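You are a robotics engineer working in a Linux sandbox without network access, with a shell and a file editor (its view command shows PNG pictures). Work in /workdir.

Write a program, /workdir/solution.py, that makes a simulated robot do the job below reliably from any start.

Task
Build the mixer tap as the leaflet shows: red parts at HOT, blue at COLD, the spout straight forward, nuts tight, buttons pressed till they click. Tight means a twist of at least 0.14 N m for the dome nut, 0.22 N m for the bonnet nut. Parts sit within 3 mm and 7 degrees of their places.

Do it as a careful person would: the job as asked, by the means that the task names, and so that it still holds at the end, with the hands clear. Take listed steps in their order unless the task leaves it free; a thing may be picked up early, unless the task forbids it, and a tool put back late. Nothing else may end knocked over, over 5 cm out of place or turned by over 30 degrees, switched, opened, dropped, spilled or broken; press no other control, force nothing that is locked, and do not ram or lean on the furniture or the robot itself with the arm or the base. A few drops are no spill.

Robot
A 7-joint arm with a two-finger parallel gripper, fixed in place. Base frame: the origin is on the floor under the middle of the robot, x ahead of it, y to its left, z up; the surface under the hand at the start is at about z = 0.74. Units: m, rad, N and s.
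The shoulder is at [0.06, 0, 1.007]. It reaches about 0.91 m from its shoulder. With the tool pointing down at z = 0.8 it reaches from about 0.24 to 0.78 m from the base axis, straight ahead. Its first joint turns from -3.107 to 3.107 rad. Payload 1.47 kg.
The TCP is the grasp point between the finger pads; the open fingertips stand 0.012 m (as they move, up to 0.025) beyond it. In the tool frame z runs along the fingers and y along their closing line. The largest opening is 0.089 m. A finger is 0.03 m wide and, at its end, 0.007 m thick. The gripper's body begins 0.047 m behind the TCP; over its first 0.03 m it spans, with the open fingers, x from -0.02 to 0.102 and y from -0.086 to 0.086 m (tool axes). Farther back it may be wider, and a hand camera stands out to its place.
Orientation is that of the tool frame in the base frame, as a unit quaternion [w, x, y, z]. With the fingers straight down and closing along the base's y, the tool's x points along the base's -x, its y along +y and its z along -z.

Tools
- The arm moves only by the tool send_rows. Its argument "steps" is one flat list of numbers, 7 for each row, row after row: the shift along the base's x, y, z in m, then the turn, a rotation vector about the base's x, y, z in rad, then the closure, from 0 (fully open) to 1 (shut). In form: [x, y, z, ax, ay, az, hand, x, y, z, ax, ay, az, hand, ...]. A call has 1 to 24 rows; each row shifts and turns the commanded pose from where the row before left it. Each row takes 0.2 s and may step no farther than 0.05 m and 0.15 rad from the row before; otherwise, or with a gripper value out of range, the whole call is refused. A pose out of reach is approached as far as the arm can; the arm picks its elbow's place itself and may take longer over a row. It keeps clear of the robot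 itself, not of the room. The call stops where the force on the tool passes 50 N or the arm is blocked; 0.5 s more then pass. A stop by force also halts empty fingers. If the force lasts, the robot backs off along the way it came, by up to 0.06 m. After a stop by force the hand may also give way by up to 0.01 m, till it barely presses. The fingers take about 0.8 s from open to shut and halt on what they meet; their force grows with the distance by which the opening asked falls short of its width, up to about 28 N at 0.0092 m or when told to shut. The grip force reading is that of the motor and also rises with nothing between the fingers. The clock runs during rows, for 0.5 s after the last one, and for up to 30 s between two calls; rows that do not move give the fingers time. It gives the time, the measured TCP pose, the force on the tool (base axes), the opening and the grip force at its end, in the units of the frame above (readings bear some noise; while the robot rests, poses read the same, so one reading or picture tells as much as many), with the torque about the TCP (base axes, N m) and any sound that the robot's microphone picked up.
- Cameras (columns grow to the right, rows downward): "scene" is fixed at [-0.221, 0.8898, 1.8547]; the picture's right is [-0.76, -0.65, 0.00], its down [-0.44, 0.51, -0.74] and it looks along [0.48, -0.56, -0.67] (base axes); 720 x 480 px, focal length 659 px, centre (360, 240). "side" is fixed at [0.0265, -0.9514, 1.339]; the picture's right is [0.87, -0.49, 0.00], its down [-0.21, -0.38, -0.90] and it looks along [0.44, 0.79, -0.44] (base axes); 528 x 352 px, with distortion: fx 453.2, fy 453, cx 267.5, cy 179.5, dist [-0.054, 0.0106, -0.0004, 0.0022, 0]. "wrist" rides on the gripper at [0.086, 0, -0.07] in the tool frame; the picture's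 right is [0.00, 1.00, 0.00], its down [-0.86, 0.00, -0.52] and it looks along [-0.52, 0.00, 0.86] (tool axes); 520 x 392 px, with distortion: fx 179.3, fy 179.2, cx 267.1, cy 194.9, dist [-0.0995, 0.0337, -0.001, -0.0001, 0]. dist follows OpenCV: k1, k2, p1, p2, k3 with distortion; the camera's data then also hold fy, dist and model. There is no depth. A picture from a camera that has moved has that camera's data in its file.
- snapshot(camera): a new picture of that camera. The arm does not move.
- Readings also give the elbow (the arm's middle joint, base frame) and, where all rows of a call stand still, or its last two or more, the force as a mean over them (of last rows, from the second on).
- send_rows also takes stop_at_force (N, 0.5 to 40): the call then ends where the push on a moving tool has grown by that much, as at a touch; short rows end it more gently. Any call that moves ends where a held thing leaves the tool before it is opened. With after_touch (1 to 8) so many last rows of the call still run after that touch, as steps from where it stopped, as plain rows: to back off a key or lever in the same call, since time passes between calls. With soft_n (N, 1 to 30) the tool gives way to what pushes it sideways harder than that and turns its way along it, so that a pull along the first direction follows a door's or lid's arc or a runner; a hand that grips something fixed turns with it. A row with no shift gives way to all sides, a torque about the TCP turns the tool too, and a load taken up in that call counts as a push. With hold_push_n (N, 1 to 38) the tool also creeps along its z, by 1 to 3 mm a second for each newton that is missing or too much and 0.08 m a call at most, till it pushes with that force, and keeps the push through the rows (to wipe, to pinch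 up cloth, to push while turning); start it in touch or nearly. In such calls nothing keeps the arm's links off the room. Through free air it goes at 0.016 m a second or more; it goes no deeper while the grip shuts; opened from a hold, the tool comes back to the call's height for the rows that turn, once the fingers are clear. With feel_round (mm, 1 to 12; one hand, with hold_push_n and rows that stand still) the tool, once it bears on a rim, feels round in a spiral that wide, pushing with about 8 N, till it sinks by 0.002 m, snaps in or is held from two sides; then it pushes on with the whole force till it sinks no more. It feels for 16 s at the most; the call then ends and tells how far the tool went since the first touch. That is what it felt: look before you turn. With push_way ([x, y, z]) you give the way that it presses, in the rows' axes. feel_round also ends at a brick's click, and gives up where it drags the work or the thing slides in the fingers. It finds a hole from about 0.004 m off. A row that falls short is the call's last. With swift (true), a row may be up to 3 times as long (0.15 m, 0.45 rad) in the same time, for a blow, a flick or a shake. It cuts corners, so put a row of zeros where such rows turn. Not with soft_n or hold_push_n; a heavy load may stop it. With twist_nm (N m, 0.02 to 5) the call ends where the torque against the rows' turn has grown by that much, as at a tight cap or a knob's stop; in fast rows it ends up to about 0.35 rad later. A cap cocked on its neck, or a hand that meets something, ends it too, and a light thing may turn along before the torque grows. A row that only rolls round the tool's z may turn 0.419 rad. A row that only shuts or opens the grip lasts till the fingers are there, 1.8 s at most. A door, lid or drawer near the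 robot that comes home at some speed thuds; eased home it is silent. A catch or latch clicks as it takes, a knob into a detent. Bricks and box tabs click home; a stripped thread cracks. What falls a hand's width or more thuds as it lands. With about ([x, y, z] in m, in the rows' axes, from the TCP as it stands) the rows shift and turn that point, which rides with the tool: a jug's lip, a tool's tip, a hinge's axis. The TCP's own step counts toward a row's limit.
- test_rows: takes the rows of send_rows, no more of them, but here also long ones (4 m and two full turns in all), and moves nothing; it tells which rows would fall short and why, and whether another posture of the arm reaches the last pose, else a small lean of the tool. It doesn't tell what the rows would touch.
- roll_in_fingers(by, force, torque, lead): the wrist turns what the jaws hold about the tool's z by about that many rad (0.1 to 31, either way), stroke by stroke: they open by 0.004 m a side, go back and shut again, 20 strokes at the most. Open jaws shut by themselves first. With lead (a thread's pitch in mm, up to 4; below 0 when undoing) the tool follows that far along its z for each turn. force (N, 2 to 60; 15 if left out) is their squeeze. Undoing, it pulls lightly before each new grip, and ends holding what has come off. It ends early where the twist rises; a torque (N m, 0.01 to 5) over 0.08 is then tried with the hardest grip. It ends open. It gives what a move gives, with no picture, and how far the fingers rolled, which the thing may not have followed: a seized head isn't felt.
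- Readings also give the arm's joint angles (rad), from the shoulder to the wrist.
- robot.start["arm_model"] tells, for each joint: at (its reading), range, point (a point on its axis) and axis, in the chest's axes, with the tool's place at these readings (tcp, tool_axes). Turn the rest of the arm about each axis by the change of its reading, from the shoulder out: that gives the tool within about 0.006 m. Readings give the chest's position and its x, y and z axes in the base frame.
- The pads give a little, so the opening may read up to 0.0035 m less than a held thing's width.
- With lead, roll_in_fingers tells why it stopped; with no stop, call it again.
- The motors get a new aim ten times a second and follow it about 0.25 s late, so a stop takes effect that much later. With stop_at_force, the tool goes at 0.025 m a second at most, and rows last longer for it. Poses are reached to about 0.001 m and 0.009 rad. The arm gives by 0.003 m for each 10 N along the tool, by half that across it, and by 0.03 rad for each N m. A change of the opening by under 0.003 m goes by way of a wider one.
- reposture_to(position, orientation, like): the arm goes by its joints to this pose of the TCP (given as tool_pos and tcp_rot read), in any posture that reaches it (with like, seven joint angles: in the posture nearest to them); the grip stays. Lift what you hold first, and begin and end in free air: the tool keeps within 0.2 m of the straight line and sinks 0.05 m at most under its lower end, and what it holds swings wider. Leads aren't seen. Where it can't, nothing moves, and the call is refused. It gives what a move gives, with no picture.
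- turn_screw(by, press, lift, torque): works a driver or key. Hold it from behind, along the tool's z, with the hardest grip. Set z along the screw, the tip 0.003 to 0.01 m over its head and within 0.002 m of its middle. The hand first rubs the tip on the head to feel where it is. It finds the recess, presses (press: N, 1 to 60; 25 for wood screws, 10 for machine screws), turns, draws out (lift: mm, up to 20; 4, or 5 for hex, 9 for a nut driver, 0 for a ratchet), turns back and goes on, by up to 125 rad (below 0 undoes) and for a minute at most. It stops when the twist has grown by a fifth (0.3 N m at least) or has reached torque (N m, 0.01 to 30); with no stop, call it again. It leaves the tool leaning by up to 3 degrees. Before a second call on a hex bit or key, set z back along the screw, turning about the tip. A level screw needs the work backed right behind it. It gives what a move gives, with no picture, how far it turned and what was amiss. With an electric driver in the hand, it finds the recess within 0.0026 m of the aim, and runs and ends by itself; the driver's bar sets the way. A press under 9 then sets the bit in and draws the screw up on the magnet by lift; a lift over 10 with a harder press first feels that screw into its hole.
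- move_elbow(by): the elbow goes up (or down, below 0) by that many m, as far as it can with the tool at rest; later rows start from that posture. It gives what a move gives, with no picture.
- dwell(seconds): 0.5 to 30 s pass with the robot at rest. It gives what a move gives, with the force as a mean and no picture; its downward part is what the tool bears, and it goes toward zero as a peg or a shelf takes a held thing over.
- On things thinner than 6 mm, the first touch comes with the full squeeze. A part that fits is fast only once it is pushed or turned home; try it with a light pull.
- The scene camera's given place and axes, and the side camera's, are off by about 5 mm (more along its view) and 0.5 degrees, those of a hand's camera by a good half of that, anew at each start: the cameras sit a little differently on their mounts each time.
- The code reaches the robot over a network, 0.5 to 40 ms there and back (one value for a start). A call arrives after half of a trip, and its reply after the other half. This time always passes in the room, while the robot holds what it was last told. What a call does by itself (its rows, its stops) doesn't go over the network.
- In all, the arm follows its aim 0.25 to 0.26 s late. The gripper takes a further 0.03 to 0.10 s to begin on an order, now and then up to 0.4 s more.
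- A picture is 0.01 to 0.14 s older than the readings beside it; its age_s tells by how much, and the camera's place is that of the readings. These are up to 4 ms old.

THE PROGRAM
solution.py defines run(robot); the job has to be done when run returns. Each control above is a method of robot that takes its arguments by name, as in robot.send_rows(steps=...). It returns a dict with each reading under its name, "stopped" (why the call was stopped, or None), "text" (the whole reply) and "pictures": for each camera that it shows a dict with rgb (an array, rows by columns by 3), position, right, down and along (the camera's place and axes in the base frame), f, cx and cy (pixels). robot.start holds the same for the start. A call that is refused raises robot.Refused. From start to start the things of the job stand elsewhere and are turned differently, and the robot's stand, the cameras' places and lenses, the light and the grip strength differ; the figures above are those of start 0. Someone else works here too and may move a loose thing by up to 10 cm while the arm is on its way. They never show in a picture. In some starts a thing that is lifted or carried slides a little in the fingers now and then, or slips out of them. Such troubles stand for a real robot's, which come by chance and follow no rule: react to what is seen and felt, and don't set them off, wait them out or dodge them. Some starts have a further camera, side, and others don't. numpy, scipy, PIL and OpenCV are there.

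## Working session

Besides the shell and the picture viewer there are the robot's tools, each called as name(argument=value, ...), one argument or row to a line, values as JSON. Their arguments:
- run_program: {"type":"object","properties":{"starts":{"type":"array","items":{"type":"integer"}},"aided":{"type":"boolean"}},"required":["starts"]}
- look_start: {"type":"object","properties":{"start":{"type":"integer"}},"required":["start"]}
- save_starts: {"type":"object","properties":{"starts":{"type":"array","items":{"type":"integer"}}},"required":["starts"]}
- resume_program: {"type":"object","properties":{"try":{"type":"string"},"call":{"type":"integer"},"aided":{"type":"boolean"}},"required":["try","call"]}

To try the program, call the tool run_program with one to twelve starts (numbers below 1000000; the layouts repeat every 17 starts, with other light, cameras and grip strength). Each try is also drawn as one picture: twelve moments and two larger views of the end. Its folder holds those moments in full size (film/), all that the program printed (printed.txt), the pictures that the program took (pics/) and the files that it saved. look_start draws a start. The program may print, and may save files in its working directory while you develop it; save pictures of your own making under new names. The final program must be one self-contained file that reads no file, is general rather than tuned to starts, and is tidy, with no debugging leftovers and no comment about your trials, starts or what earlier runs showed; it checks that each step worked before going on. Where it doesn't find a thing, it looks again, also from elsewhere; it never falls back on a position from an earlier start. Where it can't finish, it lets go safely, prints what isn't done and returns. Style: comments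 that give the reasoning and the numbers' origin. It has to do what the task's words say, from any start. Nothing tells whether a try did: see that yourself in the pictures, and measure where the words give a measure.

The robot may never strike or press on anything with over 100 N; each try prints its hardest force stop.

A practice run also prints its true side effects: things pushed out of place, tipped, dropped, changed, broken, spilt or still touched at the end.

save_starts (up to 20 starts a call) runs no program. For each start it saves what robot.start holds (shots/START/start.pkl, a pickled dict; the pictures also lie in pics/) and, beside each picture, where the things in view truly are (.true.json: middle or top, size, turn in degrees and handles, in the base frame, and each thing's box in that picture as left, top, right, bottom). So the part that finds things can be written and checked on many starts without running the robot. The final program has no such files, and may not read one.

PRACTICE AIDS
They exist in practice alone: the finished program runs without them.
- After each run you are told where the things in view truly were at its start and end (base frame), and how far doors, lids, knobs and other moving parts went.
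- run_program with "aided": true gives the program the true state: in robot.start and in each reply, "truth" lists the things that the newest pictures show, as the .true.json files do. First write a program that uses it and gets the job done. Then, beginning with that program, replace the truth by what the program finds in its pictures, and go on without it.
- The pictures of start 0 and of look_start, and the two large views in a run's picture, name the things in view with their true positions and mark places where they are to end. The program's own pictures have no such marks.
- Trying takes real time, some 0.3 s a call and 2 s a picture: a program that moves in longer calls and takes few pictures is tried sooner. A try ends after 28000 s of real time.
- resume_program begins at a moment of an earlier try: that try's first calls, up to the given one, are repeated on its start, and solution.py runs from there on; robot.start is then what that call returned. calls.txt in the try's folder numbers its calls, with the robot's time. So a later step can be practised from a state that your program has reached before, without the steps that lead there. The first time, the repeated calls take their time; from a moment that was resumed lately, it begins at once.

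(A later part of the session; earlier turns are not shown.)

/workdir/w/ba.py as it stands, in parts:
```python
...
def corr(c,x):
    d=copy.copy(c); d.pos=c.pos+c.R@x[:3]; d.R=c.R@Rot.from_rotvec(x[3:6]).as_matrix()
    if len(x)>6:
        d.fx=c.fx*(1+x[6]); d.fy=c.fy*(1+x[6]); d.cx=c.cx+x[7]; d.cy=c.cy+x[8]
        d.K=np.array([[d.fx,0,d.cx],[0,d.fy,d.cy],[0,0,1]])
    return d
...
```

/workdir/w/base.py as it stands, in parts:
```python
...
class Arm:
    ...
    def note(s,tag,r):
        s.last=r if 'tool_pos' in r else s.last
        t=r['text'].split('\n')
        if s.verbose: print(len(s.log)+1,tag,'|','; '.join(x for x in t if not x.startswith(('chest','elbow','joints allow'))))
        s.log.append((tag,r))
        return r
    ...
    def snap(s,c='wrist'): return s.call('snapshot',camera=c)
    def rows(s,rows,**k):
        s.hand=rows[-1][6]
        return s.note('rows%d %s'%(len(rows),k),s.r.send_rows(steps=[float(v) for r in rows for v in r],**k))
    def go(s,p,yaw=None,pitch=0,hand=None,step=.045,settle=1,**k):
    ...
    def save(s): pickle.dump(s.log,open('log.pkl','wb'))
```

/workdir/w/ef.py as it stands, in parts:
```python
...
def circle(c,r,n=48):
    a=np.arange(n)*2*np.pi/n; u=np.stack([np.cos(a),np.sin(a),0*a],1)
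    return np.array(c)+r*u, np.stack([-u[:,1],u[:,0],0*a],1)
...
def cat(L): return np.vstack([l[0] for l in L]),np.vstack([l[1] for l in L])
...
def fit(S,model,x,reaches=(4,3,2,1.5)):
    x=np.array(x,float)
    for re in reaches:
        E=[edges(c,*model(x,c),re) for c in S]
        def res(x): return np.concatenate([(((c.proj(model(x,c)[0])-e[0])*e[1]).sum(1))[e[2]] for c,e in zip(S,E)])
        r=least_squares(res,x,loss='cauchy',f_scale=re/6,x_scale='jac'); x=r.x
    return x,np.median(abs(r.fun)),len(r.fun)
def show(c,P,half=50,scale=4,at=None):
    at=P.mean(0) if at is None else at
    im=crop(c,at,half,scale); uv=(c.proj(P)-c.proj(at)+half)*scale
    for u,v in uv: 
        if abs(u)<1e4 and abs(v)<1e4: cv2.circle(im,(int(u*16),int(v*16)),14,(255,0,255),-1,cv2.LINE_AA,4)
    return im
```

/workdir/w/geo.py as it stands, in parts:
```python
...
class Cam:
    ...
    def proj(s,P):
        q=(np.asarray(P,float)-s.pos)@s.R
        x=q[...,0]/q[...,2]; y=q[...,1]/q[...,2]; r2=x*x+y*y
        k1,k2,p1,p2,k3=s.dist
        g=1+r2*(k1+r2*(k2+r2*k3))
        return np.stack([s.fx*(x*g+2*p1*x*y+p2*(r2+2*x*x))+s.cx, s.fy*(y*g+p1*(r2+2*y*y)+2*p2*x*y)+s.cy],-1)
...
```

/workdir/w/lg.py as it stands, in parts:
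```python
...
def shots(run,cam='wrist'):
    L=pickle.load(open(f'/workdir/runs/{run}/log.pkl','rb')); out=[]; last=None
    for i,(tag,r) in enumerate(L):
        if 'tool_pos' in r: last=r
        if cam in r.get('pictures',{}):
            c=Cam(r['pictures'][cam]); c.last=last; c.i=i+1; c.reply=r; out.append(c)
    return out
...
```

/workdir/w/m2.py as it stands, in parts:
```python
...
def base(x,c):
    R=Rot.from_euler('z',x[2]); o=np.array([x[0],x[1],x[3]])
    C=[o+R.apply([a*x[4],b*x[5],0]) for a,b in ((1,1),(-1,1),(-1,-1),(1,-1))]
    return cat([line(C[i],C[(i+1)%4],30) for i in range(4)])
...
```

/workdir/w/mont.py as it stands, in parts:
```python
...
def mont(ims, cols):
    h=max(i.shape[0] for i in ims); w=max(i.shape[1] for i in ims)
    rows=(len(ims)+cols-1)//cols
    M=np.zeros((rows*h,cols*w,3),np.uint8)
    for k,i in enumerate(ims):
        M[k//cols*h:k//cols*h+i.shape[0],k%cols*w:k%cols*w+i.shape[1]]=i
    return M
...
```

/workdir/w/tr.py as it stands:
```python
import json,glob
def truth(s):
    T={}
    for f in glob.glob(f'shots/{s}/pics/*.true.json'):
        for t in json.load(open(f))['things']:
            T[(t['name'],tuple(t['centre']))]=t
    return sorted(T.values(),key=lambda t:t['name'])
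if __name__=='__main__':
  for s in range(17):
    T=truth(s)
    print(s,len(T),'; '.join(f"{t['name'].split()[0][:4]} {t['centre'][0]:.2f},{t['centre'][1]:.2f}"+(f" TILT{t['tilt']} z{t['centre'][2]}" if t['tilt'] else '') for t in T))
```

```bash
cd /workdir/w; cat > fb.py <<'E'
from ef import *
import os; os.chdir('/workdir')
from tr import truth
def plan(c,z,res=.004,box=(-.4,1.1,-1.1,1.1)):
    x,y=np.meshgrid(np.arange(box[0],box[1],res),np.arange(box[2],box[3],res),indexing='ij')
    P=np.stack([x,y,0*x+z],-1); q=(P-c.pos)@c.R
    ok=(q[...,2]>.02)&(np.hypot(q[...,0],q[...,1])<1.9*q[...,2]); P[~ok]=c.pos+c.R[:,2]
    uv=c.proj(P).astype(np.float32); h,w=c.rgb.shape[:2]
    ok&=(uv[...,0]>0)&(uv[...,0]<w-1)&(uv[...,1]>0)&(uv[...,1]<h-1)
    return cv2.remap(c.rgb,uv[...,0],uv[...,1],cv2.INTER_LINEAR)*ok[...,None],ok,x,y
def find(c):
    im,ok,x,y=plan(c,.78); f=im.astype(np.float32)+1
    R,G,B=f[...,0],f[...,1],f[...,2]
    wood=((R>1.12*G)&(G>1.15*B)&(R<1.8*G)&ok).astype(np.float32); green=((G>1.04*R)&(G>B)&ok).astype(np.float32)
    a,b=np.meshgrid(np.arange(-48,49)*.004,np.arange(-48,49)*.004,indexing='ij'); best=(-9,)
    for t in np.radians(np.arange(-90,90,3)):
        u=abs(a*np.cos(t)+b*np.sin(t)); v=abs(-a*np.sin(t)+b*np.cos(t))
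        top=((u<.045)&(v<.135)&((u>.028)|(v>.108))).astype(np.float32); out=((u<.065)&(v<.155)&((u>.045)|(v>.135))).astype(np.float32)
        s=cv2.filter2D(wood-green,-1,top/top.sum())+cv2.filter2D(green,-1,out/out.sum())
        k=np.unravel_index(s.argmax(),s.shape)
        if s[k]>best[0]: best=(s[k],x[k],y[k],t)
    return best
if __name__=='__main__':
  import json; BB={}
  for s in range(37):
    d=pickle.load(open(f'shots/{s}/start.pkl','rb'))
    o={k:find(Cam(p)) for k,p in d['pictures'].items()}
    print(s,{k:np.round(v,3).tolist() for k,v in o.items()}) if s<3 or s>33 else None
    b=max(o.values()); BB[s]=[float(v) for v in b[1:]]
    if s<20:
      Rz=Rot.from_euler('z',-b[3])
      print(s,np.round(b,3),'r=%.2f'%np.hypot(b[1]-.06,b[2]),[(t['name'][:4],round(float(np.hypot(t['centre'][0]-.06,t['centre'][1])),2),Rz.apply(np.array(t['centre'])-[b[1],b[2],0])[:2].round(2).tolist()) for t in truth(s) if not .27<np.hypot(t['centre'][0]-.06,t['centre'][1])<.69])
  json.dump(BB,open('w/bodies.json','w'))
E
python3 fb.py
```

```text
0 {'scene': [1.372, 0.496, 0.032, 0.0], 'wrist': [1.639, 0.5, 0.028, 0.0], 'side': [1.095, 0.504, -0.02, -0.157]}
0 [1.639 0.5   0.028 0.   ] r=0.44 [('bell', 0.76, [0.16, -0.48]), ('dome', 0.26, [-0.2, -0.14]), ('inde', 0.75, [0.17, 0.39])]
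1 {'scene': [1.473, 0.46, 0.376, 0.838], 'wrist': [1.323, 0.472, 0.38, 0.785], 'side': [1.139, 0.46, 0.324, 0.785]}
1 [1.473 0.46  0.376 0.838] r=0.55 [('inde', 0.76, [0.17, 0.31]), ('swin', 0.84, [0.17, -0.38])]
2 {'scene': [1.415, 0.532, 0.024, 0.0], 'wrist': [1.0, 0.136, 0.796, -1.518], 'side': [1.068, 0.516, -0.036, 0.0]}
2 [1.415 0.532 0.024 0.   ] r=0.47 []
3 [1.498 0.548 0.084 0.   ] r=0.50 [('dome', 0.27, [-0.23, -0.0]), ('valv', 0.83, [0.26, 0.28])]
4 [ 1.463  0.548 -0.308  0.   ] r=0.58 [('bell', 0.76, [-0.19, -0.39]), ('swin', 0.78, [0.01, -0.29])]
5 [1.591 0.44  0.412 0.785] r=0.56 [('inde', 0.7, [-0.0, 0.4]), ('thre', 0.74, [0.08, -0.41]), ('valv', 0.77, [0.13, 0.32])]
6 [ 1.493  0.48  -0.368 -0.733] r=0.56 [('inde', 0.73, [0.13, 0.25]), ('inde', 0.82, [0.16, 0.38]), ('thre', 0.81, [0.2, -0.28])]
7 [1.367 0.552 0.132 0.   ] r=0.51 [('inde', 0.7, [-0.02, 0.39])]
8 [1.411 0.544 0.036 0.   ] r=0.49 [('inde', 0.76, [0.11, 0.44])]
9 [1.497 0.608 0.092 0.   ] r=0.56 [('cart', 0.7, [0.04, 0.3]), ('swin', 0.7, [0.1, -0.35])]
10 [1.433 0.364 0.476 0.785] r=0.56 [('bell', 0.69, [-0.08, 0.38]), ('cart', 0.74, [0.05, 0.31]), ('inde', 0.69, [-0.02, 0.32]), ('swin', 0.72, [0.1, -0.42]), ('valv', 0.86, [0.23, 0.24])]
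11 [1.6   0.456 0.372 0.785] r=0.54 [('inde', 0.8, [0.22, 0.26]), ('thre', 0.71, [0.05, -0.38])]
12 [1.419 0.436 0.412 0.733] r=0.56 [('bell', 0.78, [0.1, -0.47])]
13 [ 1.494  0.54  -0.028  0.   ] r=0.48 [('swin', 0.7, [0.08, -0.39])]
14 [1.52  0.588 0.132 0.   ] r=0.54 [('valv', 0.7, [0.08, 0.2])]
15 [1.412 0.444 0.552 0.785] r=0.67 [('bear', 0.72, [-0.04, 0.24]), ('inde', 0.72, [-0.1, 0.33]), ('inde', 0.69, [-0.16, 0.36]), ('swin', 0.72, [-0.04, -0.48])]
16 [1.277 0.548 0.136 0.   ] r=0.51 [('inde', 0.7, [-0.08, 0.43])]
17 [1.57  0.5   0.032 0.   ] r=0.44 [('bell', 0.76, [0.16, -0.49]), ('dome', 0.26, [-0.2, -0.14]), ('inde', 0.75, [0.17, 0.39])]
18 [1.516 0.464 0.372 0.785] r=0.55 [('inde', 0.76, [0.15, 0.33]), ('swin', 0.84, [0.19, -0.37])]
19 [1.487 0.548 0.032 0.   ] r=0.49 []
34 {'scene': [1.595, 0.5, 0.028, 0.0], 'wrist': [1.577, 0.492, 0.032, 0.0], 'side': [1.018, 0.456, 0.1, 0.0]}
35 {'scene': [1.321, 0.488, 0.38, 0.785], 'wrist': [1.335, 0.464, 0.376, 0.838], 'side': [1.142, 0.528, 0.328, 0.628]}
36 {'scene': [1.477, 0.556, 0.012, 0.0], 'wrist': [1.435, 0.552, 0.028, 0.0], 'side': [1.037, 0.5, 0.18, -0.471]}
```

```bash
cd /workdir; python3 -c "
import sys; sys.path.insert(0,'w')
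from tr import *
import pickle
for s in (0,17,34,1,18,35,2,19,36,3,20,15,32):
    T=truth(s); d=pickle.load(open(f'shots/{s}/start.pkl','rb'))
    print(s,d['tool_pos'],list(d['pictures']),len(T),'; '.join(f\"{t['name'].split()[0][:4]} {t['centre'][0]:.3f},{t['centre'][1]:.3f},{t['yaw']:.0f}\"+(f' TILT' if t['tilt'] else '') for t in T if t['name'][:2] in ('va','sw','do')))
for s in range(17,37):
    print(s,[(t['name'],t['tilt']) for t in truth(s) if t['tilt']],end=' ')
import json; B=json.load(open('w/bodies.json'))
import numpy as np
for s in range(17): print(s,np.round(B[str(s)],3),np.round(B[str(s+17)],3))
"
```

```text
0 [0.4375, -0.1507, 1.1476] ['scene', 'wrist', 'side'] 13 dome 0.297,-0.111,-69; swin 0.400,-0.312,-59; valv 0.331,0.245,58; valv 0.475,0.228,22 TILT
17 [0.4039, -0.0999, 1.1545] ['scene', 'wrist', 'side'] 13 dome 0.297,-0.111,-69; swin 0.400,-0.312,-59; valv 0.331,0.245,58; valv 0.475,0.228,22 TILT
34 [0.4093, -0.0618, 1.0553] ['scene', 'wrist', 'side'] 14 dome 0.297,-0.111,-69; swin 0.400,-0.312,-59; valv 0.331,0.245,58; valv 0.475,0.228,22 TILT
1 [0.3538, 0.1479, 1.0748] ['scene', 'wrist', 'side'] 13 dome 0.493,0.189,113; swin 0.858,0.248,-72; valv 0.310,0.523,36; valv 0.296,0.345,120
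18 [0.2148, 0.3161, 1.097] ['scene', 'wrist', 'side'] 13 dome 0.493,0.189,113; swin 0.858,0.248,-72; valv 0.310,0.523,36; valv 0.296,0.345,120
35 [0.1707, 0.39, 1.1374] ['scene', 'wrist', 'side'] 13 dome 0.493,0.189,113; swin 0.858,0.248,-72; valv 0.310,0.523,36; valv 0.296,0.345,120
2 [0.1982, 0.466, 1.1011] ['scene', 'wrist', 'side'] 13 dome 0.353,-0.021,82; swin 0.489,-0.371,162; valv 0.446,0.317,-155; valv 0.448,0.101,-127
19 [0.419, 0.0223, 1.0912] ['scene', 'wrist', 'side'] 13 dome 0.353,-0.021,82; swin 0.490,-0.371,162; valv 0.446,0.317,-155; valv 0.448,0.102,-127
36 [0.3874, 0.0442, 1.1577] ['scene', 'wrist', 'side'] 13 dome 0.353,-0.021,82; swin 0.490,-0.371,162; valv 0.446,0.317,-155; valv 0.448,0.102,-127
3 [0.3951, 0.241, 1.1298] ['scene', 'wrist', 'side'] 13 dome 0.315,0.082,31; swin 0.517,-0.325,64; valv 0.805,0.368,-59; valv 0.354,0.256,94
20 [0.422, -0.0032, 1.0689] ['scene', 'wrist', 'side'] 13 dome 0.315,0.082,31; swin 0.517,-0.325,64; valv 0.805,0.368,-59; valv 0.354,0.256,94
15 [0.3144, 0.3674, 1.0782] ['scene', 'wrist', 'side'] 13 dome 0.354,0.469,-166; swin 0.755,0.182,-73; valv 0.203,0.641,139; valv 0.289,0.547,-97
32 [0.1472, 0.4126, 1.1476] ['scene', 'wrist', 'side'] 13 dome 0.354,0.469,-166; swin 0.755,0.182,-73; valv 0.203,0.641,139; valv 0.289,0.547,-97
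17 [('valve cartridge', 90)] 18 [] 19 [] 20 [] 21 [] 22 [] 23 [] 24 [] 25 [] 26 [] 27 [] 28 [] 29 [] 30 [] 31 [] 32 [] 33 [] 34 [('valve cartridge', 90)] 35 [] 36 [] 0 [0.5   0.028 0.   ] [0.5   0.032 0.   ]
1 [0.46  0.376 0.838] [0.464 0.372 0.785]
2 [0.532 0.024 0.   ] [0.548 0.032 0.   ]
3 [0.548 0.084 0.   ] [0.548 0.084 0.   ]
4 [ 0.548 -0.308  0.   ] [ 0.548 -0.316  0.   ]
5 [0.44  0.412 0.785] [0.444 0.404 0.785]
6 [ 0.48  -0.368 -0.733] [ 0.484 -0.368 -0.785]
7 [0.552 0.132 0.   ] [0.544 0.144 0.   ]
8 [0.544 0.036 0.   ] [0.552 0.04  0.   ]
9 [0.608 0.092 0.   ] [0.604 0.076 0.   ]
10 [0.364 0.476 0.785] [0.364 0.496 0.785]
11 [0.456 0.372 0.785] [0.476 0.372 0.838]
12 [0.436 0.412 0.733] [0.436 0.408 0.838]
13 [ 0.54  -0.028  0.   ] [ 0.556 -0.016 -0.052]
14 [0.588 0.132 0.   ] [0.6   0.124 0.   ]
15 [0.444 0.552 0.785] [0.432 0.544 0.838]
16 [0.548 0.136 0.   ] [0.548 0.136 0.   ]
```

```bash
cd /workdir/w; cat > m3.py <<'E'
from ef import *
S=[corr(c,np.load('cal0.npy')) for c in shots('004_start0')]
ims=[]
for nm,x0 in (('ring',[.373,-.023,.75,.0185,.011]),('hub',[.461,-.2755,.778,.0185,.011]),('bell',[.251,.197,.77,.0245,.005]),('nut',[.324,.074,.766,.0195,.005]),('nut',[.31,-.201,.766,.0195,.005]),('dome',[.297,-.111,.758,.016]),('button',[.626,.301,.752,.009]),('handle',[.537,-.215,.76,.0045]),('handle',[.614,-.031,.76,.0045]),('cart',[.331,.245,.78,.011]),('stem',[.331,.245,.814,.004])):
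    P=np.array(x0[:3]); V=[c for c in S if np.linalg.norm(c.pos-P)<.31 and (P-c.pos)@c.R[:,2]>.07 and 20<c.proj(P)[0]<500 and 20<c.proj(P)[1]<205]
    V.sort(key=lambda c:np.linalg.norm(c.pos-P)); V=V[:8]
    if not V: print(nm,'none'); continue
    f=lambda x,c:cat([circle(x[:3],r) for r in x[3:]])
    x,*o=fit(V,f,x0,(2,1.5,1.5,1)); print(nm,len(V),x,o)
    ims+=[show(c,f(x,c)[0],33,4) for c in (V*2)[:2]]
cv2.imwrite('t.png',mont(ims,6))
E
python3 m3.py
```

```text
ring 8 [ 0.3726 -0.0231  0.7496  0.0188  0.0113] [np.float64(0.22808235218338738), 759]
hub 3 [ 0.4611 -0.2771  0.7776  0.0175  0.011 ] [np.float64(0.25239988023321114), 204]
bell none
nut 7 [0.3237 0.0738 0.7662 0.0187 0.0051] [np.float64(0.17508492618569071), 668]
nut none
dome 3 [ 0.2949 -0.1116  0.7548  0.0155] [np.float64(0.2533968589729641), 116]
button none
handle 2 [ 0.5393 -0.2251  0.7492  0.0028] [np.float64(0.15508316124717003), 50]
handle 8 [ 0.6137 -0.0318  0.7576  0.0054] [np.float64(0.46950912282703905), 114]
cart 2 [0.3309 0.2443 0.7772 0.0106] [np.float64(0.15054999245073342), 85]
stem none
```

View /workdir/w/t.png

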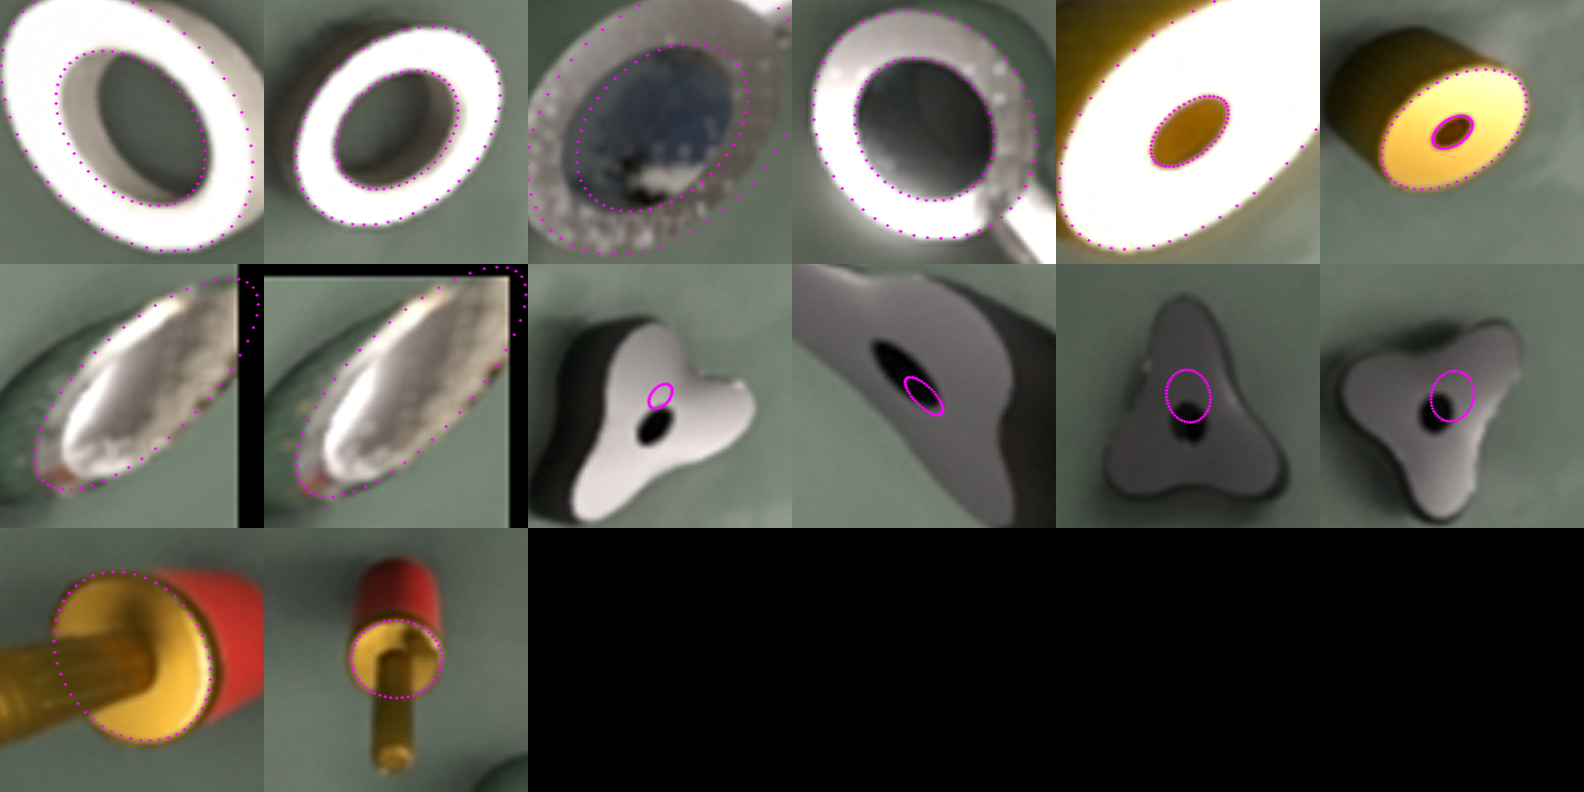

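```bash
cd /workdir; cat > w/e4.py <<'E'
def run(robot):
    A=Arm(robot,False)
    A.go([0.45,-0.15,0.95],np.pi)
    for x,y,z in ((.461,-.2755,.79),(.40,-.312,.79),(.345,-.347,.78),(.535,-.22,.76),(.297,-.111,.76),(.324,.074,.766),(.251,.197,.77),(.331,.245,.814),(.626,.301,.752)):
        az=np.arctan2(y,x-.06)
        for k,(yy,off) in enumerate(((az+np.pi/2,.02),(az+np.pi,.06),(az+1.5*np.pi,.02))):
            p=[x+off*np.cos(yy),y+off*np.sin(yy),max(z+.035,.835 if .3<x<.34 or x<.26 else .81)]
            if k==0: A.go([p[0],p[1],.92],yy)
            A.go(p,yy); A.snap()
        A.go([*A.p[:2],.92])
    A.save()
E
cat w/base.py w/e4.py > solution.py
```

```text
(no output)
```

run_program(
  starts=[0],
  aided=true,
)

```text
start 0: the program ran to its end; ended at 131 s after 76 calls; force stops 0; side effects: none; picture: runs/007_start0/film.png
truly, at the start (base frame, m): bearing ring middle [0.373, -0.023, 0.745], turned -122.0 degrees; swing spout middle [0.4, -0.312, 0.763], turned -59.0 degrees; valve cartridge middle [0.331, 0.245, 0.777], turned 58.0 degrees; bell cover middle [0.251, 0.197, 0.755], turned -134.0 degrees; three-wing handle middle [0.537, -0.215, 0.75], turned 34.0 degrees; valve cartridge middle [0.475, 0.228, 0.751], turned 22.0 degrees; bell cover middle [0.665, -0.454, 0.755], turned 13.0 degrees; three-wing handle middle [0.614, -0.031, 0.75], turned -46.0 degrees; dome nut middle [0.297, -0.111, 0.75], turned -69.0 degrees; bonnet nut middle [0.324, 0.074, 0.753], turned -176.0 degrees; index button middle [0.626, 0.301, 0.746], turned 144.0 degrees; bonnet nut middle [0.31, -0.201, 0.753], turned -142.0 degrees; index button middle [0.675, 0.421, 0.746], turned 32.0 degrees
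truly, at the end (base frame, m): bearing ring middle [0.373, -0.023, 0.745], turned -122.0 degrees; swing spout middle [0.4, -0.312, 0.763], turned -59.0 degrees; valve cartridge middle [0.331, 0.245, 0.777], turned 58.0 degrees; bell cover middle [0.251, 0.197, 0.755], turned -134.0 degrees; three-wing handle middle [0.537, -0.215, 0.75], turned 34.0 degrees; valve cartridge middle [0.475, 0.228, 0.751], turned 22.0 degrees; bell cover middle [0.665, -0.454, 0.755], turned 13.0 degrees; three-wing handle middle [0.614, -0.031, 0.75], turned -46.0 degrees; dome nut middle [0.297, -0.111, 0.75], turned -69.0 degrees; bonnet nut middle [0.324, 0.074, 0.753], turned -176.0 degrees; index button middle [0.626, 0.301, 0.746], turned 144.0 degrees; bonnet nut middle [0.31, -0.201, 0.753], turned -142.0 degrees; index button middle [0.675, 0.421, 0.746], turned 32.0 degrees; cartridge block middle [0.545, 0.34, 0.751], turned -90.0 degrees; tap leaflet middle [0.766, 0.044, 0.873], turned -89.0 degrees
```

```bash
cd /workdir/w; cat > m4.py <<'E'
from ef import *
S=[corr(c,np.load('cal0.npy')) for c in shots('006_start0')]
print(len(S))
ims=[]
for k,nm,x0 in ((0,'hub',[.461,-.277,.778,.0185,.011]),(3,'handle',[.532,-.218,.76,.0042]),(4,'dome',[.297,-.111,.756,.0155]),(5,'nut',[.324,.074,.766,.019,.005]),(6,'bell',[.251,.197,.77,.0245,.005]),(7,'cart',[.331,.245,.778,.011]),(7,'stem',[.331,.245,.814,.004]),(8,'button',[.626,.301,.752,.009])):
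    V=S[3*k:3*k+3]
    f=lambda x,c:cat([circle(x[:3],r) for r in x[3:]])
    x,*o=fit(V,f,x0,(3,2,1.5,1.5,1)); print(nm,len(V),x,o)
    ims+=[show(c,f(x,c)[0],43,3) for c in V]
cv2.imwrite('t.png',mont(ims,6))
cv2.imwrite('t2.png',mont([cv2.resize(c.rgb[:260,:,::-1],None,fx=1.5,fy=1.5,interpolation=cv2.INTER_CUBIC) for c in S[3:9]],2))
E
python3 m4.py
```

```text
Traceback (most recent call last):
  File "/workdir/w/m4.py", line 2, in <module>
    S=[corr(c,np.load('cal0.npy')) for c in shots('006_start0')]
                                            ~~~~~^^^^^^^^^^^^^^
  File "/workdir/w/lg.py", line 6, in shots
    L=pickle.load(open(f'/workdir/runs/{run}/log.pkl','rb')); out=[]; last=None
                  ~~~~^^^^^^^^^^^^^^^^^^^^^^^^^^^^^^^^^^^^^
FileNotFoundError: [Errno 2] No such file or directory: '/workdir/runs/006_start0/log.pkl'
```

View /workdir/w/t.png

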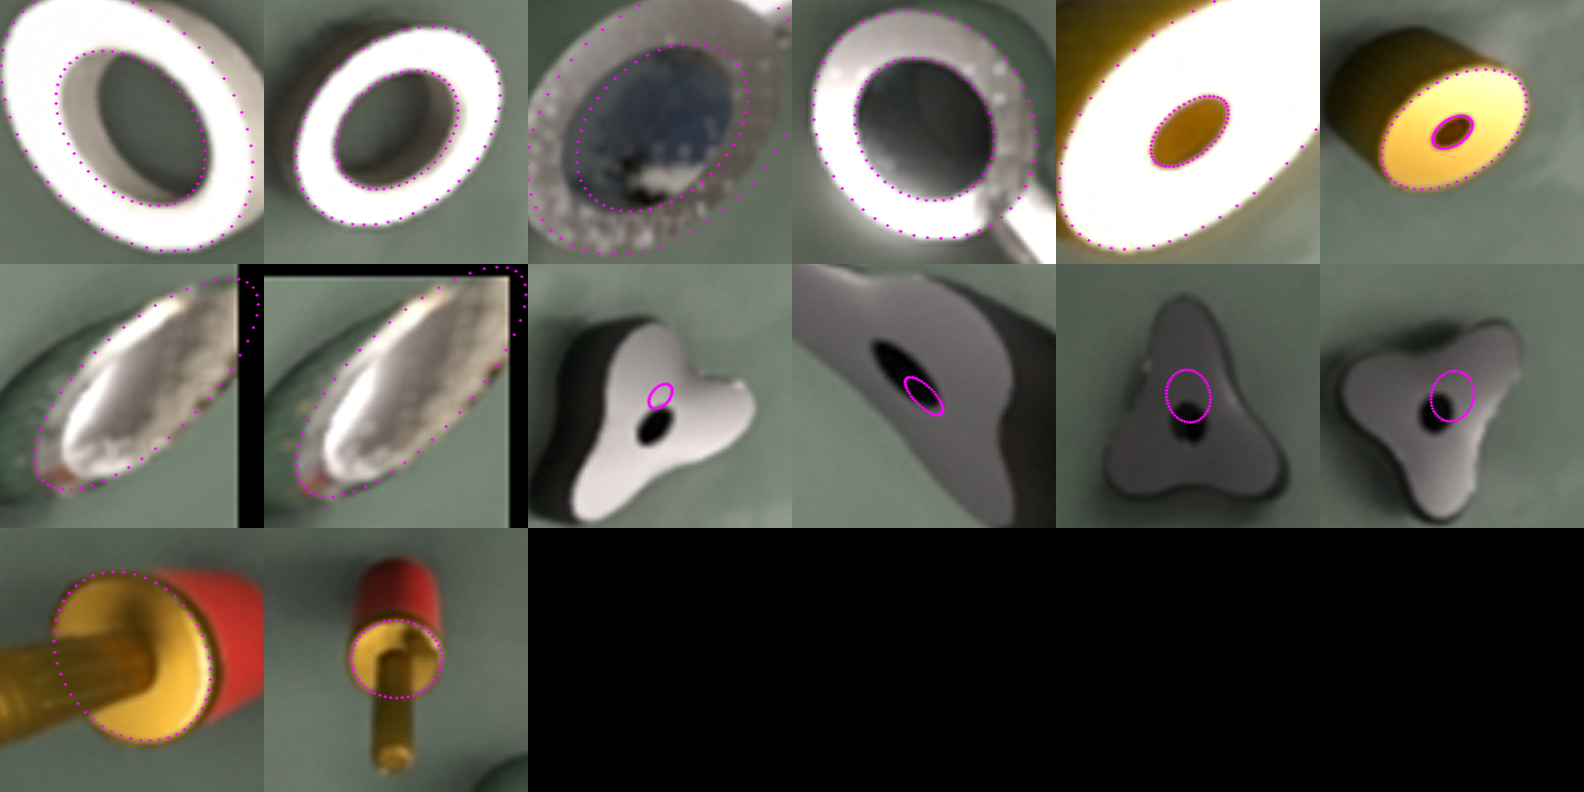

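View /workdir/w/t2.png

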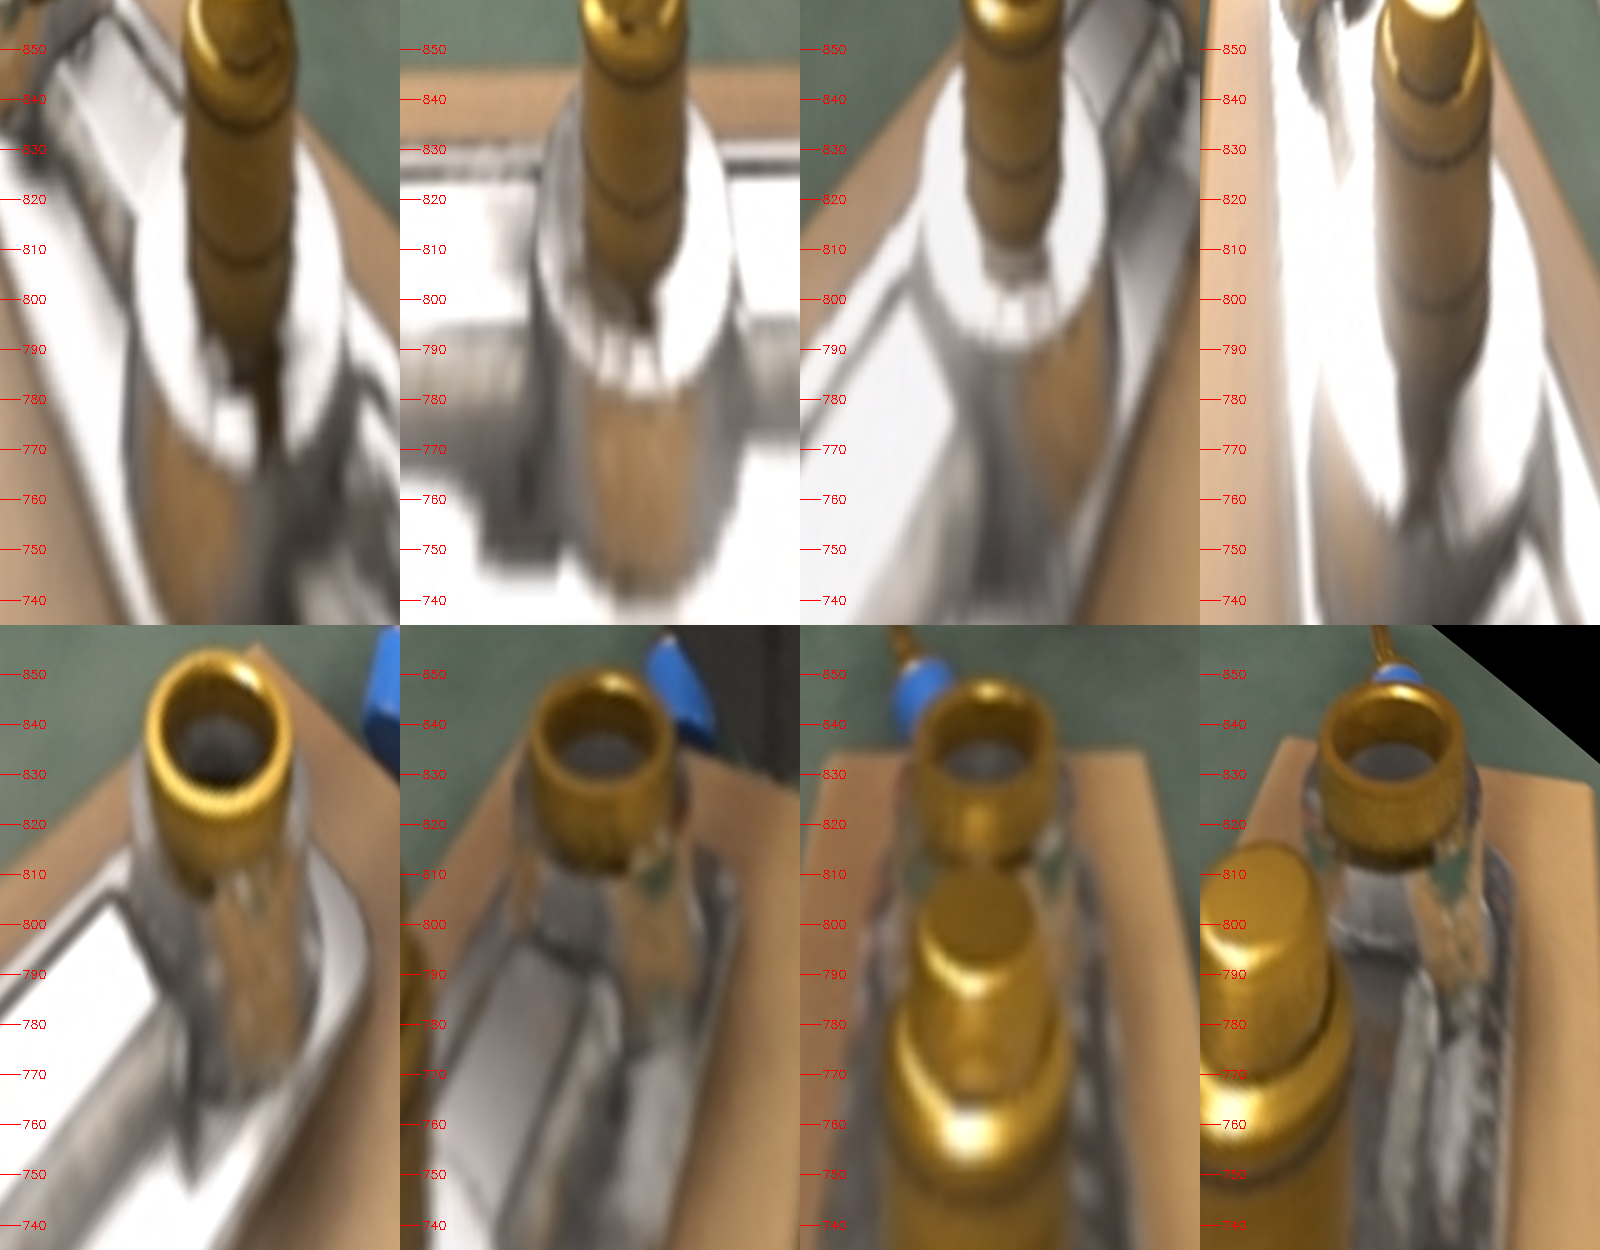

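```bash
cd /workdir/w; sed -i s/006_start0/007_start0/ m4.py; python3 m4.py
```

```text
27
hub 3 [ 0.4604 -0.2758  0.7741  0.0181  0.0113] [np.float64(0.15557132385527872), 280]
handle 3 [ 0.5325 -0.2182  0.7602  0.0044] [np.float64(0.13178493084927312), 144]
dome 3 [ 0.2966 -0.1111  0.7566  0.0158] [np.float64(0.25517814413642936), 128]
nut 3 [0.3237 0.0738 0.7661 0.0187 0.0051] [np.float64(0.15778041914729216), 287]
bell 3 [0.2502 0.197  0.7692 0.0223 0.0053] [np.float64(0.2138578323679659), 276]
cart 3 [0.3308 0.2443 0.7772 0.0106] [np.float64(0.22553923621288569), 134]
stem 3 [0.3309 0.2443 0.8132 0.0031] [np.float64(0.19997993664968328), 134]
button 3 [0.6253 0.3002 0.7515 0.0087] [np.float64(0.22357216472698943), 144]
```

View /workdir/w/t.png

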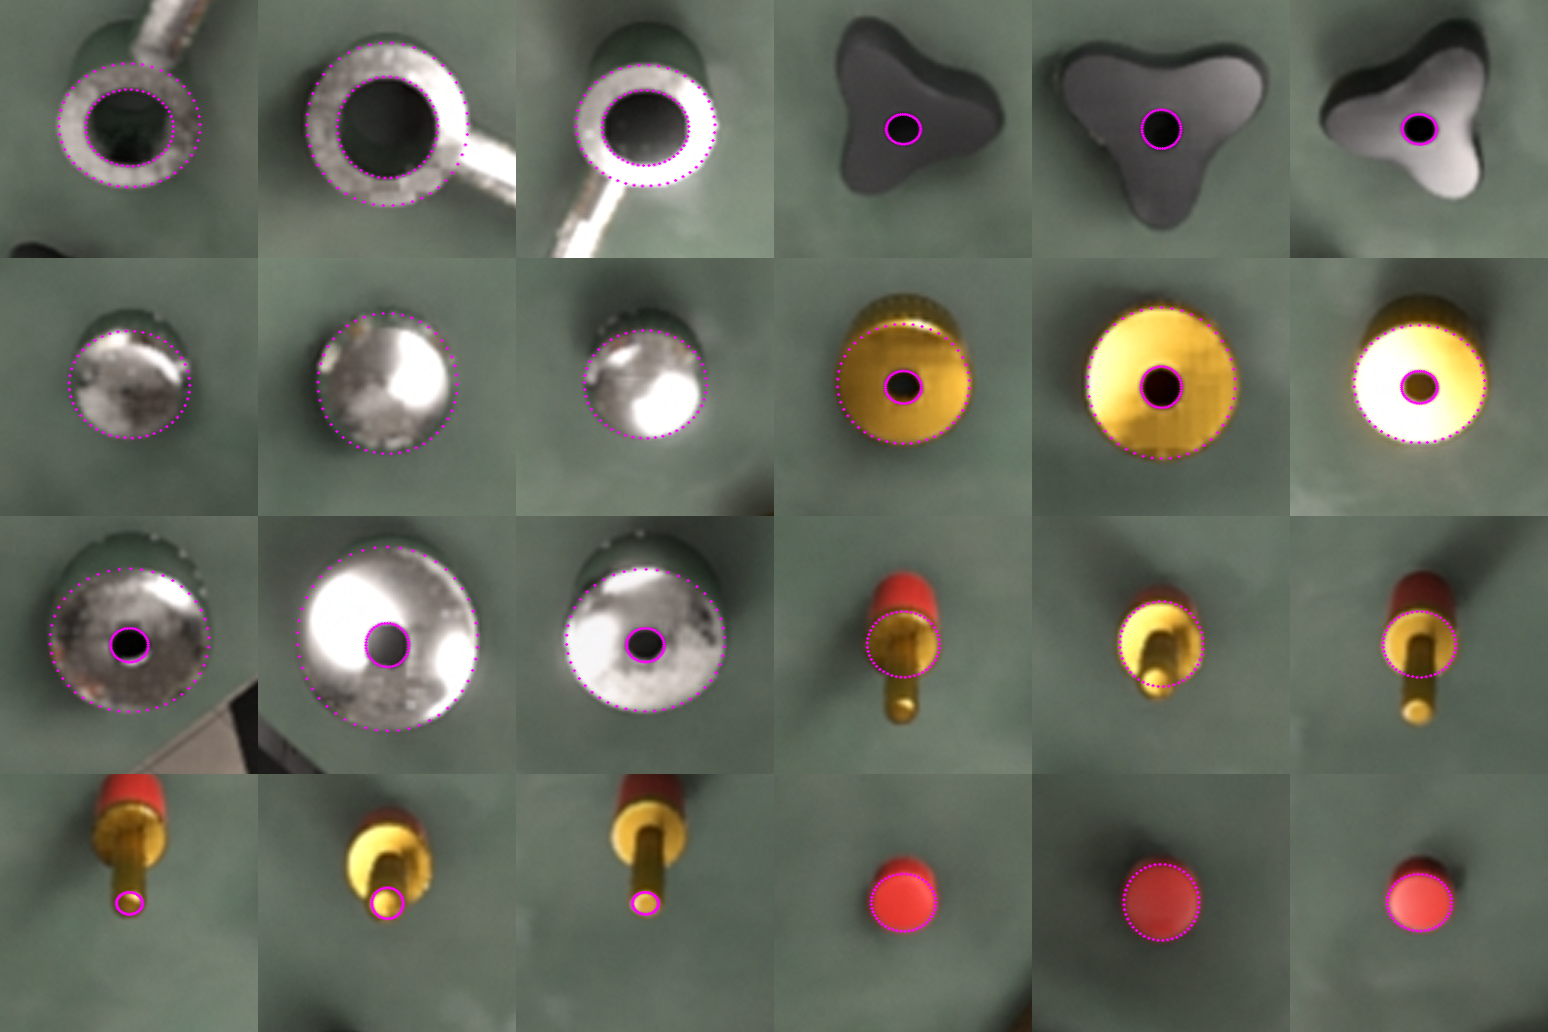

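View /workdir/w/t2.png

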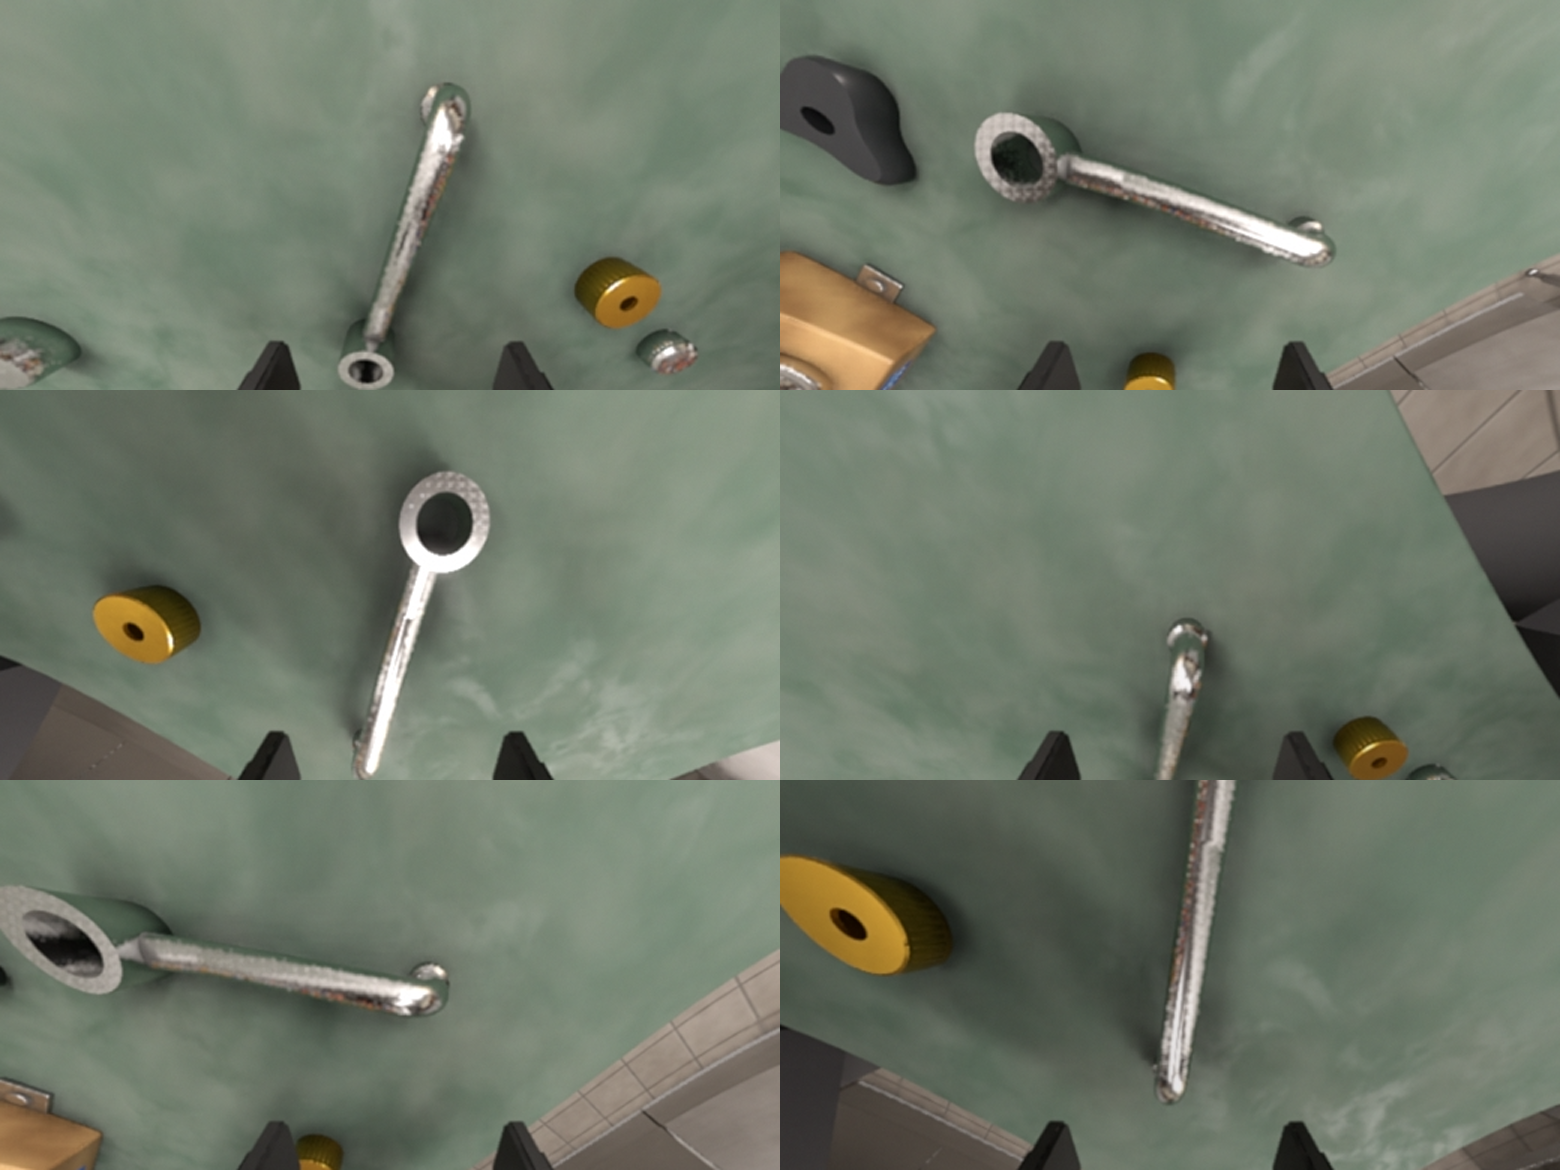

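```bash
cd /workdir; python3 - <<'E'
s=open('w/base.py').read()
s=s.replace("""        if s.verbose: print(len(s.log)+1,tag,'|','; '.join(x for x in t if not x.startswith(('chest','elbow','joints allow'))))""",
"""        if s.verbose: print(len(s.log)+1,tag,'|','; '.join(x for x in t if not x.startswith(('chest','elbow','joint'))).replace('the force on the tool changed by as much as was asked','F').replace("; the commanded pose now lies on the row's line, as far along as the tool got",''),file=open('dbg.txt','a'))""")
s+='''
def tip(w): return np.interp(w,[0,.018,.036,.0525,.0708,.0885],[.0244,.0253,.0245,.0225,.0185,.0123])
def clo(w): return float(np.clip(1-w/.0885,0,1))
Z=[0]*6
def say(*a): print(*a,file=open('dbg.txt','a'))
def pick(A,x,y,w,h,yaw,hi=.93):
    say('== pick',x,y)
    A.go([x,y,hi],yaw,hand=clo(w+.02),settle=0)
    A.go([x,y,.74+h+tip(w)],yaw)
    A.go([x,y,.74+h+tip(w)],yaw)
    A.rows([Z+[1]]*2)
    p=A.p
    A.go([x,y,hi],yaw,settle=0)
    return np.array([x,y,.74])-p
def lower(A,dz,F=6):
    n=int(np.ceil(dz/.004))
    return A.rows([[0,0,-dz/n,0,0,0,A.hand]]*n,stop_at_force=F)
def over(A,x,y,z,yaw,hi=.93):
    A.go([x,y,hi],yaw,settle=0); A.go([x,y,z],yaw); A.go([x,y,z],yaw)
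def leave(A,w,hi=.93):
    A.rows([Z+[clo(w+.014)]]*2); A.go([*A.p[:2],hi])
'''
open('w/base.py','w').write(s)
E
cat > w/e5.py <<'E'
def run(robot):
    A=Arm(robot); bx,by=.4997,.0298
    A.go([0.45,-0.15,0.95],np.pi)
    o=pick(A,.3726,-.0231,.037,.002,np.pi); say('offset',o)
    A.snap()
    over(A,bx,by,.876-o[2],np.pi)
    lower(A,.075); say('ring bottom',A.p[2]+o[2])
    A.snap(); leave(A,.037); A.snap()
    t=np.radians(31)
    o=pick(A,.4604,-.2758,.037,.006,np.pi+t); say('offset',o)
    A.snap()
    over(A,bx,by,.876-o[2],np.pi); A.snap('side')
    lower(A,.065); say('spout bottom',A.p[2]+o[2])
    A.snap(); leave(A,.037); A.snap()
    o=pick(A,.2966,-.1111,.032,.004,np.pi); say('offset',o)
    A.snap()
    over(A,bx,by,.876-o[2],np.pi)
    lower(A,.025); say('dome bottom',A.p[2]+o[2])
    A.snap()
    A.save()
E
cat w/base.py w/e5.py > solution.py
```

```text
(no output)
```

run_program(
  starts=[0],
  aided=true,
)

```text
start 0: the program ran to its end; ended at 47 s after 41 calls; force stops 0; side effects: mixer dome is still touched; picture: runs/008_start0/film.png
truly, at the start (base frame, m): bearing ring middle [0.373, -0.023, 0.745], turned -122.0 degrees; swing spout middle [0.4, -0.312, 0.763], turned -59.0 degrees; valve cartridge middle [0.331, 0.245, 0.777], turned 58.0 degrees; bell cover middle [0.251, 0.197, 0.755], turned -134.0 degrees; three-wing handle middle [0.537, -0.215, 0.75], turned 34.0 degrees; valve cartridge middle [0.475, 0.228, 0.751], turned 22.0 degrees; bell cover middle [0.665, -0.454, 0.755], turned 13.0 degrees; three-wing handle middle [0.614, -0.031, 0.75], turned -46.0 degrees; dome nut middle [0.297, -0.111, 0.75], turned -69.0 degrees; bonnet nut middle [0.324, 0.074, 0.753], turned -176.0 degrees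; index button middle [0.626, 0.301, 0.746], turned 144.0 degrees; bonnet nut middle [0.31, -0.201, 0.753], turned -142.0 degrees; index button middle [0.675, 0.421, 0.746], turned 32.0 degrees
truly, at the end (base frame, m): bearing ring middle [0.5, 0.031, 0.821], turned -123.0 degrees; swing spout middle [0.445, -0.063, 0.785], turned 58.0 degrees; valve cartridge middle [0.331, 0.245, 0.777], turned 58.0 degrees; bell cover middle [0.251, 0.197, 0.755], turned -134.0 degrees; three-wing handle middle [0.537, -0.215, 0.75], turned 34.0 degrees; valve cartridge middle [0.475, 0.228, 0.751], turned 22.0 degrees; bell cover middle [0.665, -0.454, 0.755], turned 13.0 degrees; three-wing handle middle [0.614, -0.031, 0.75], turned -46.0 degrees; dome nut middle [0.5, 0.03, 0.88], turned -73.0 degrees; bonnet nut middle [0.324, 0.074, 0.753], turned -176.0 degrees; index button middle [0.626, 0.301, 0.746], turned 144.0 degrees; bonnet nut middle [0.31, -0.201, 0.753], turned -142.0 degrees; index button middle [0.675, 0.421, 0.746], turned 32.0 degrees; tap leaflet middle [0.766, 0.044, 0.873], turned -89.0 degrees; cartridge block middle [0.545, 0.34, 0.751], turned -90.0 degrees
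```

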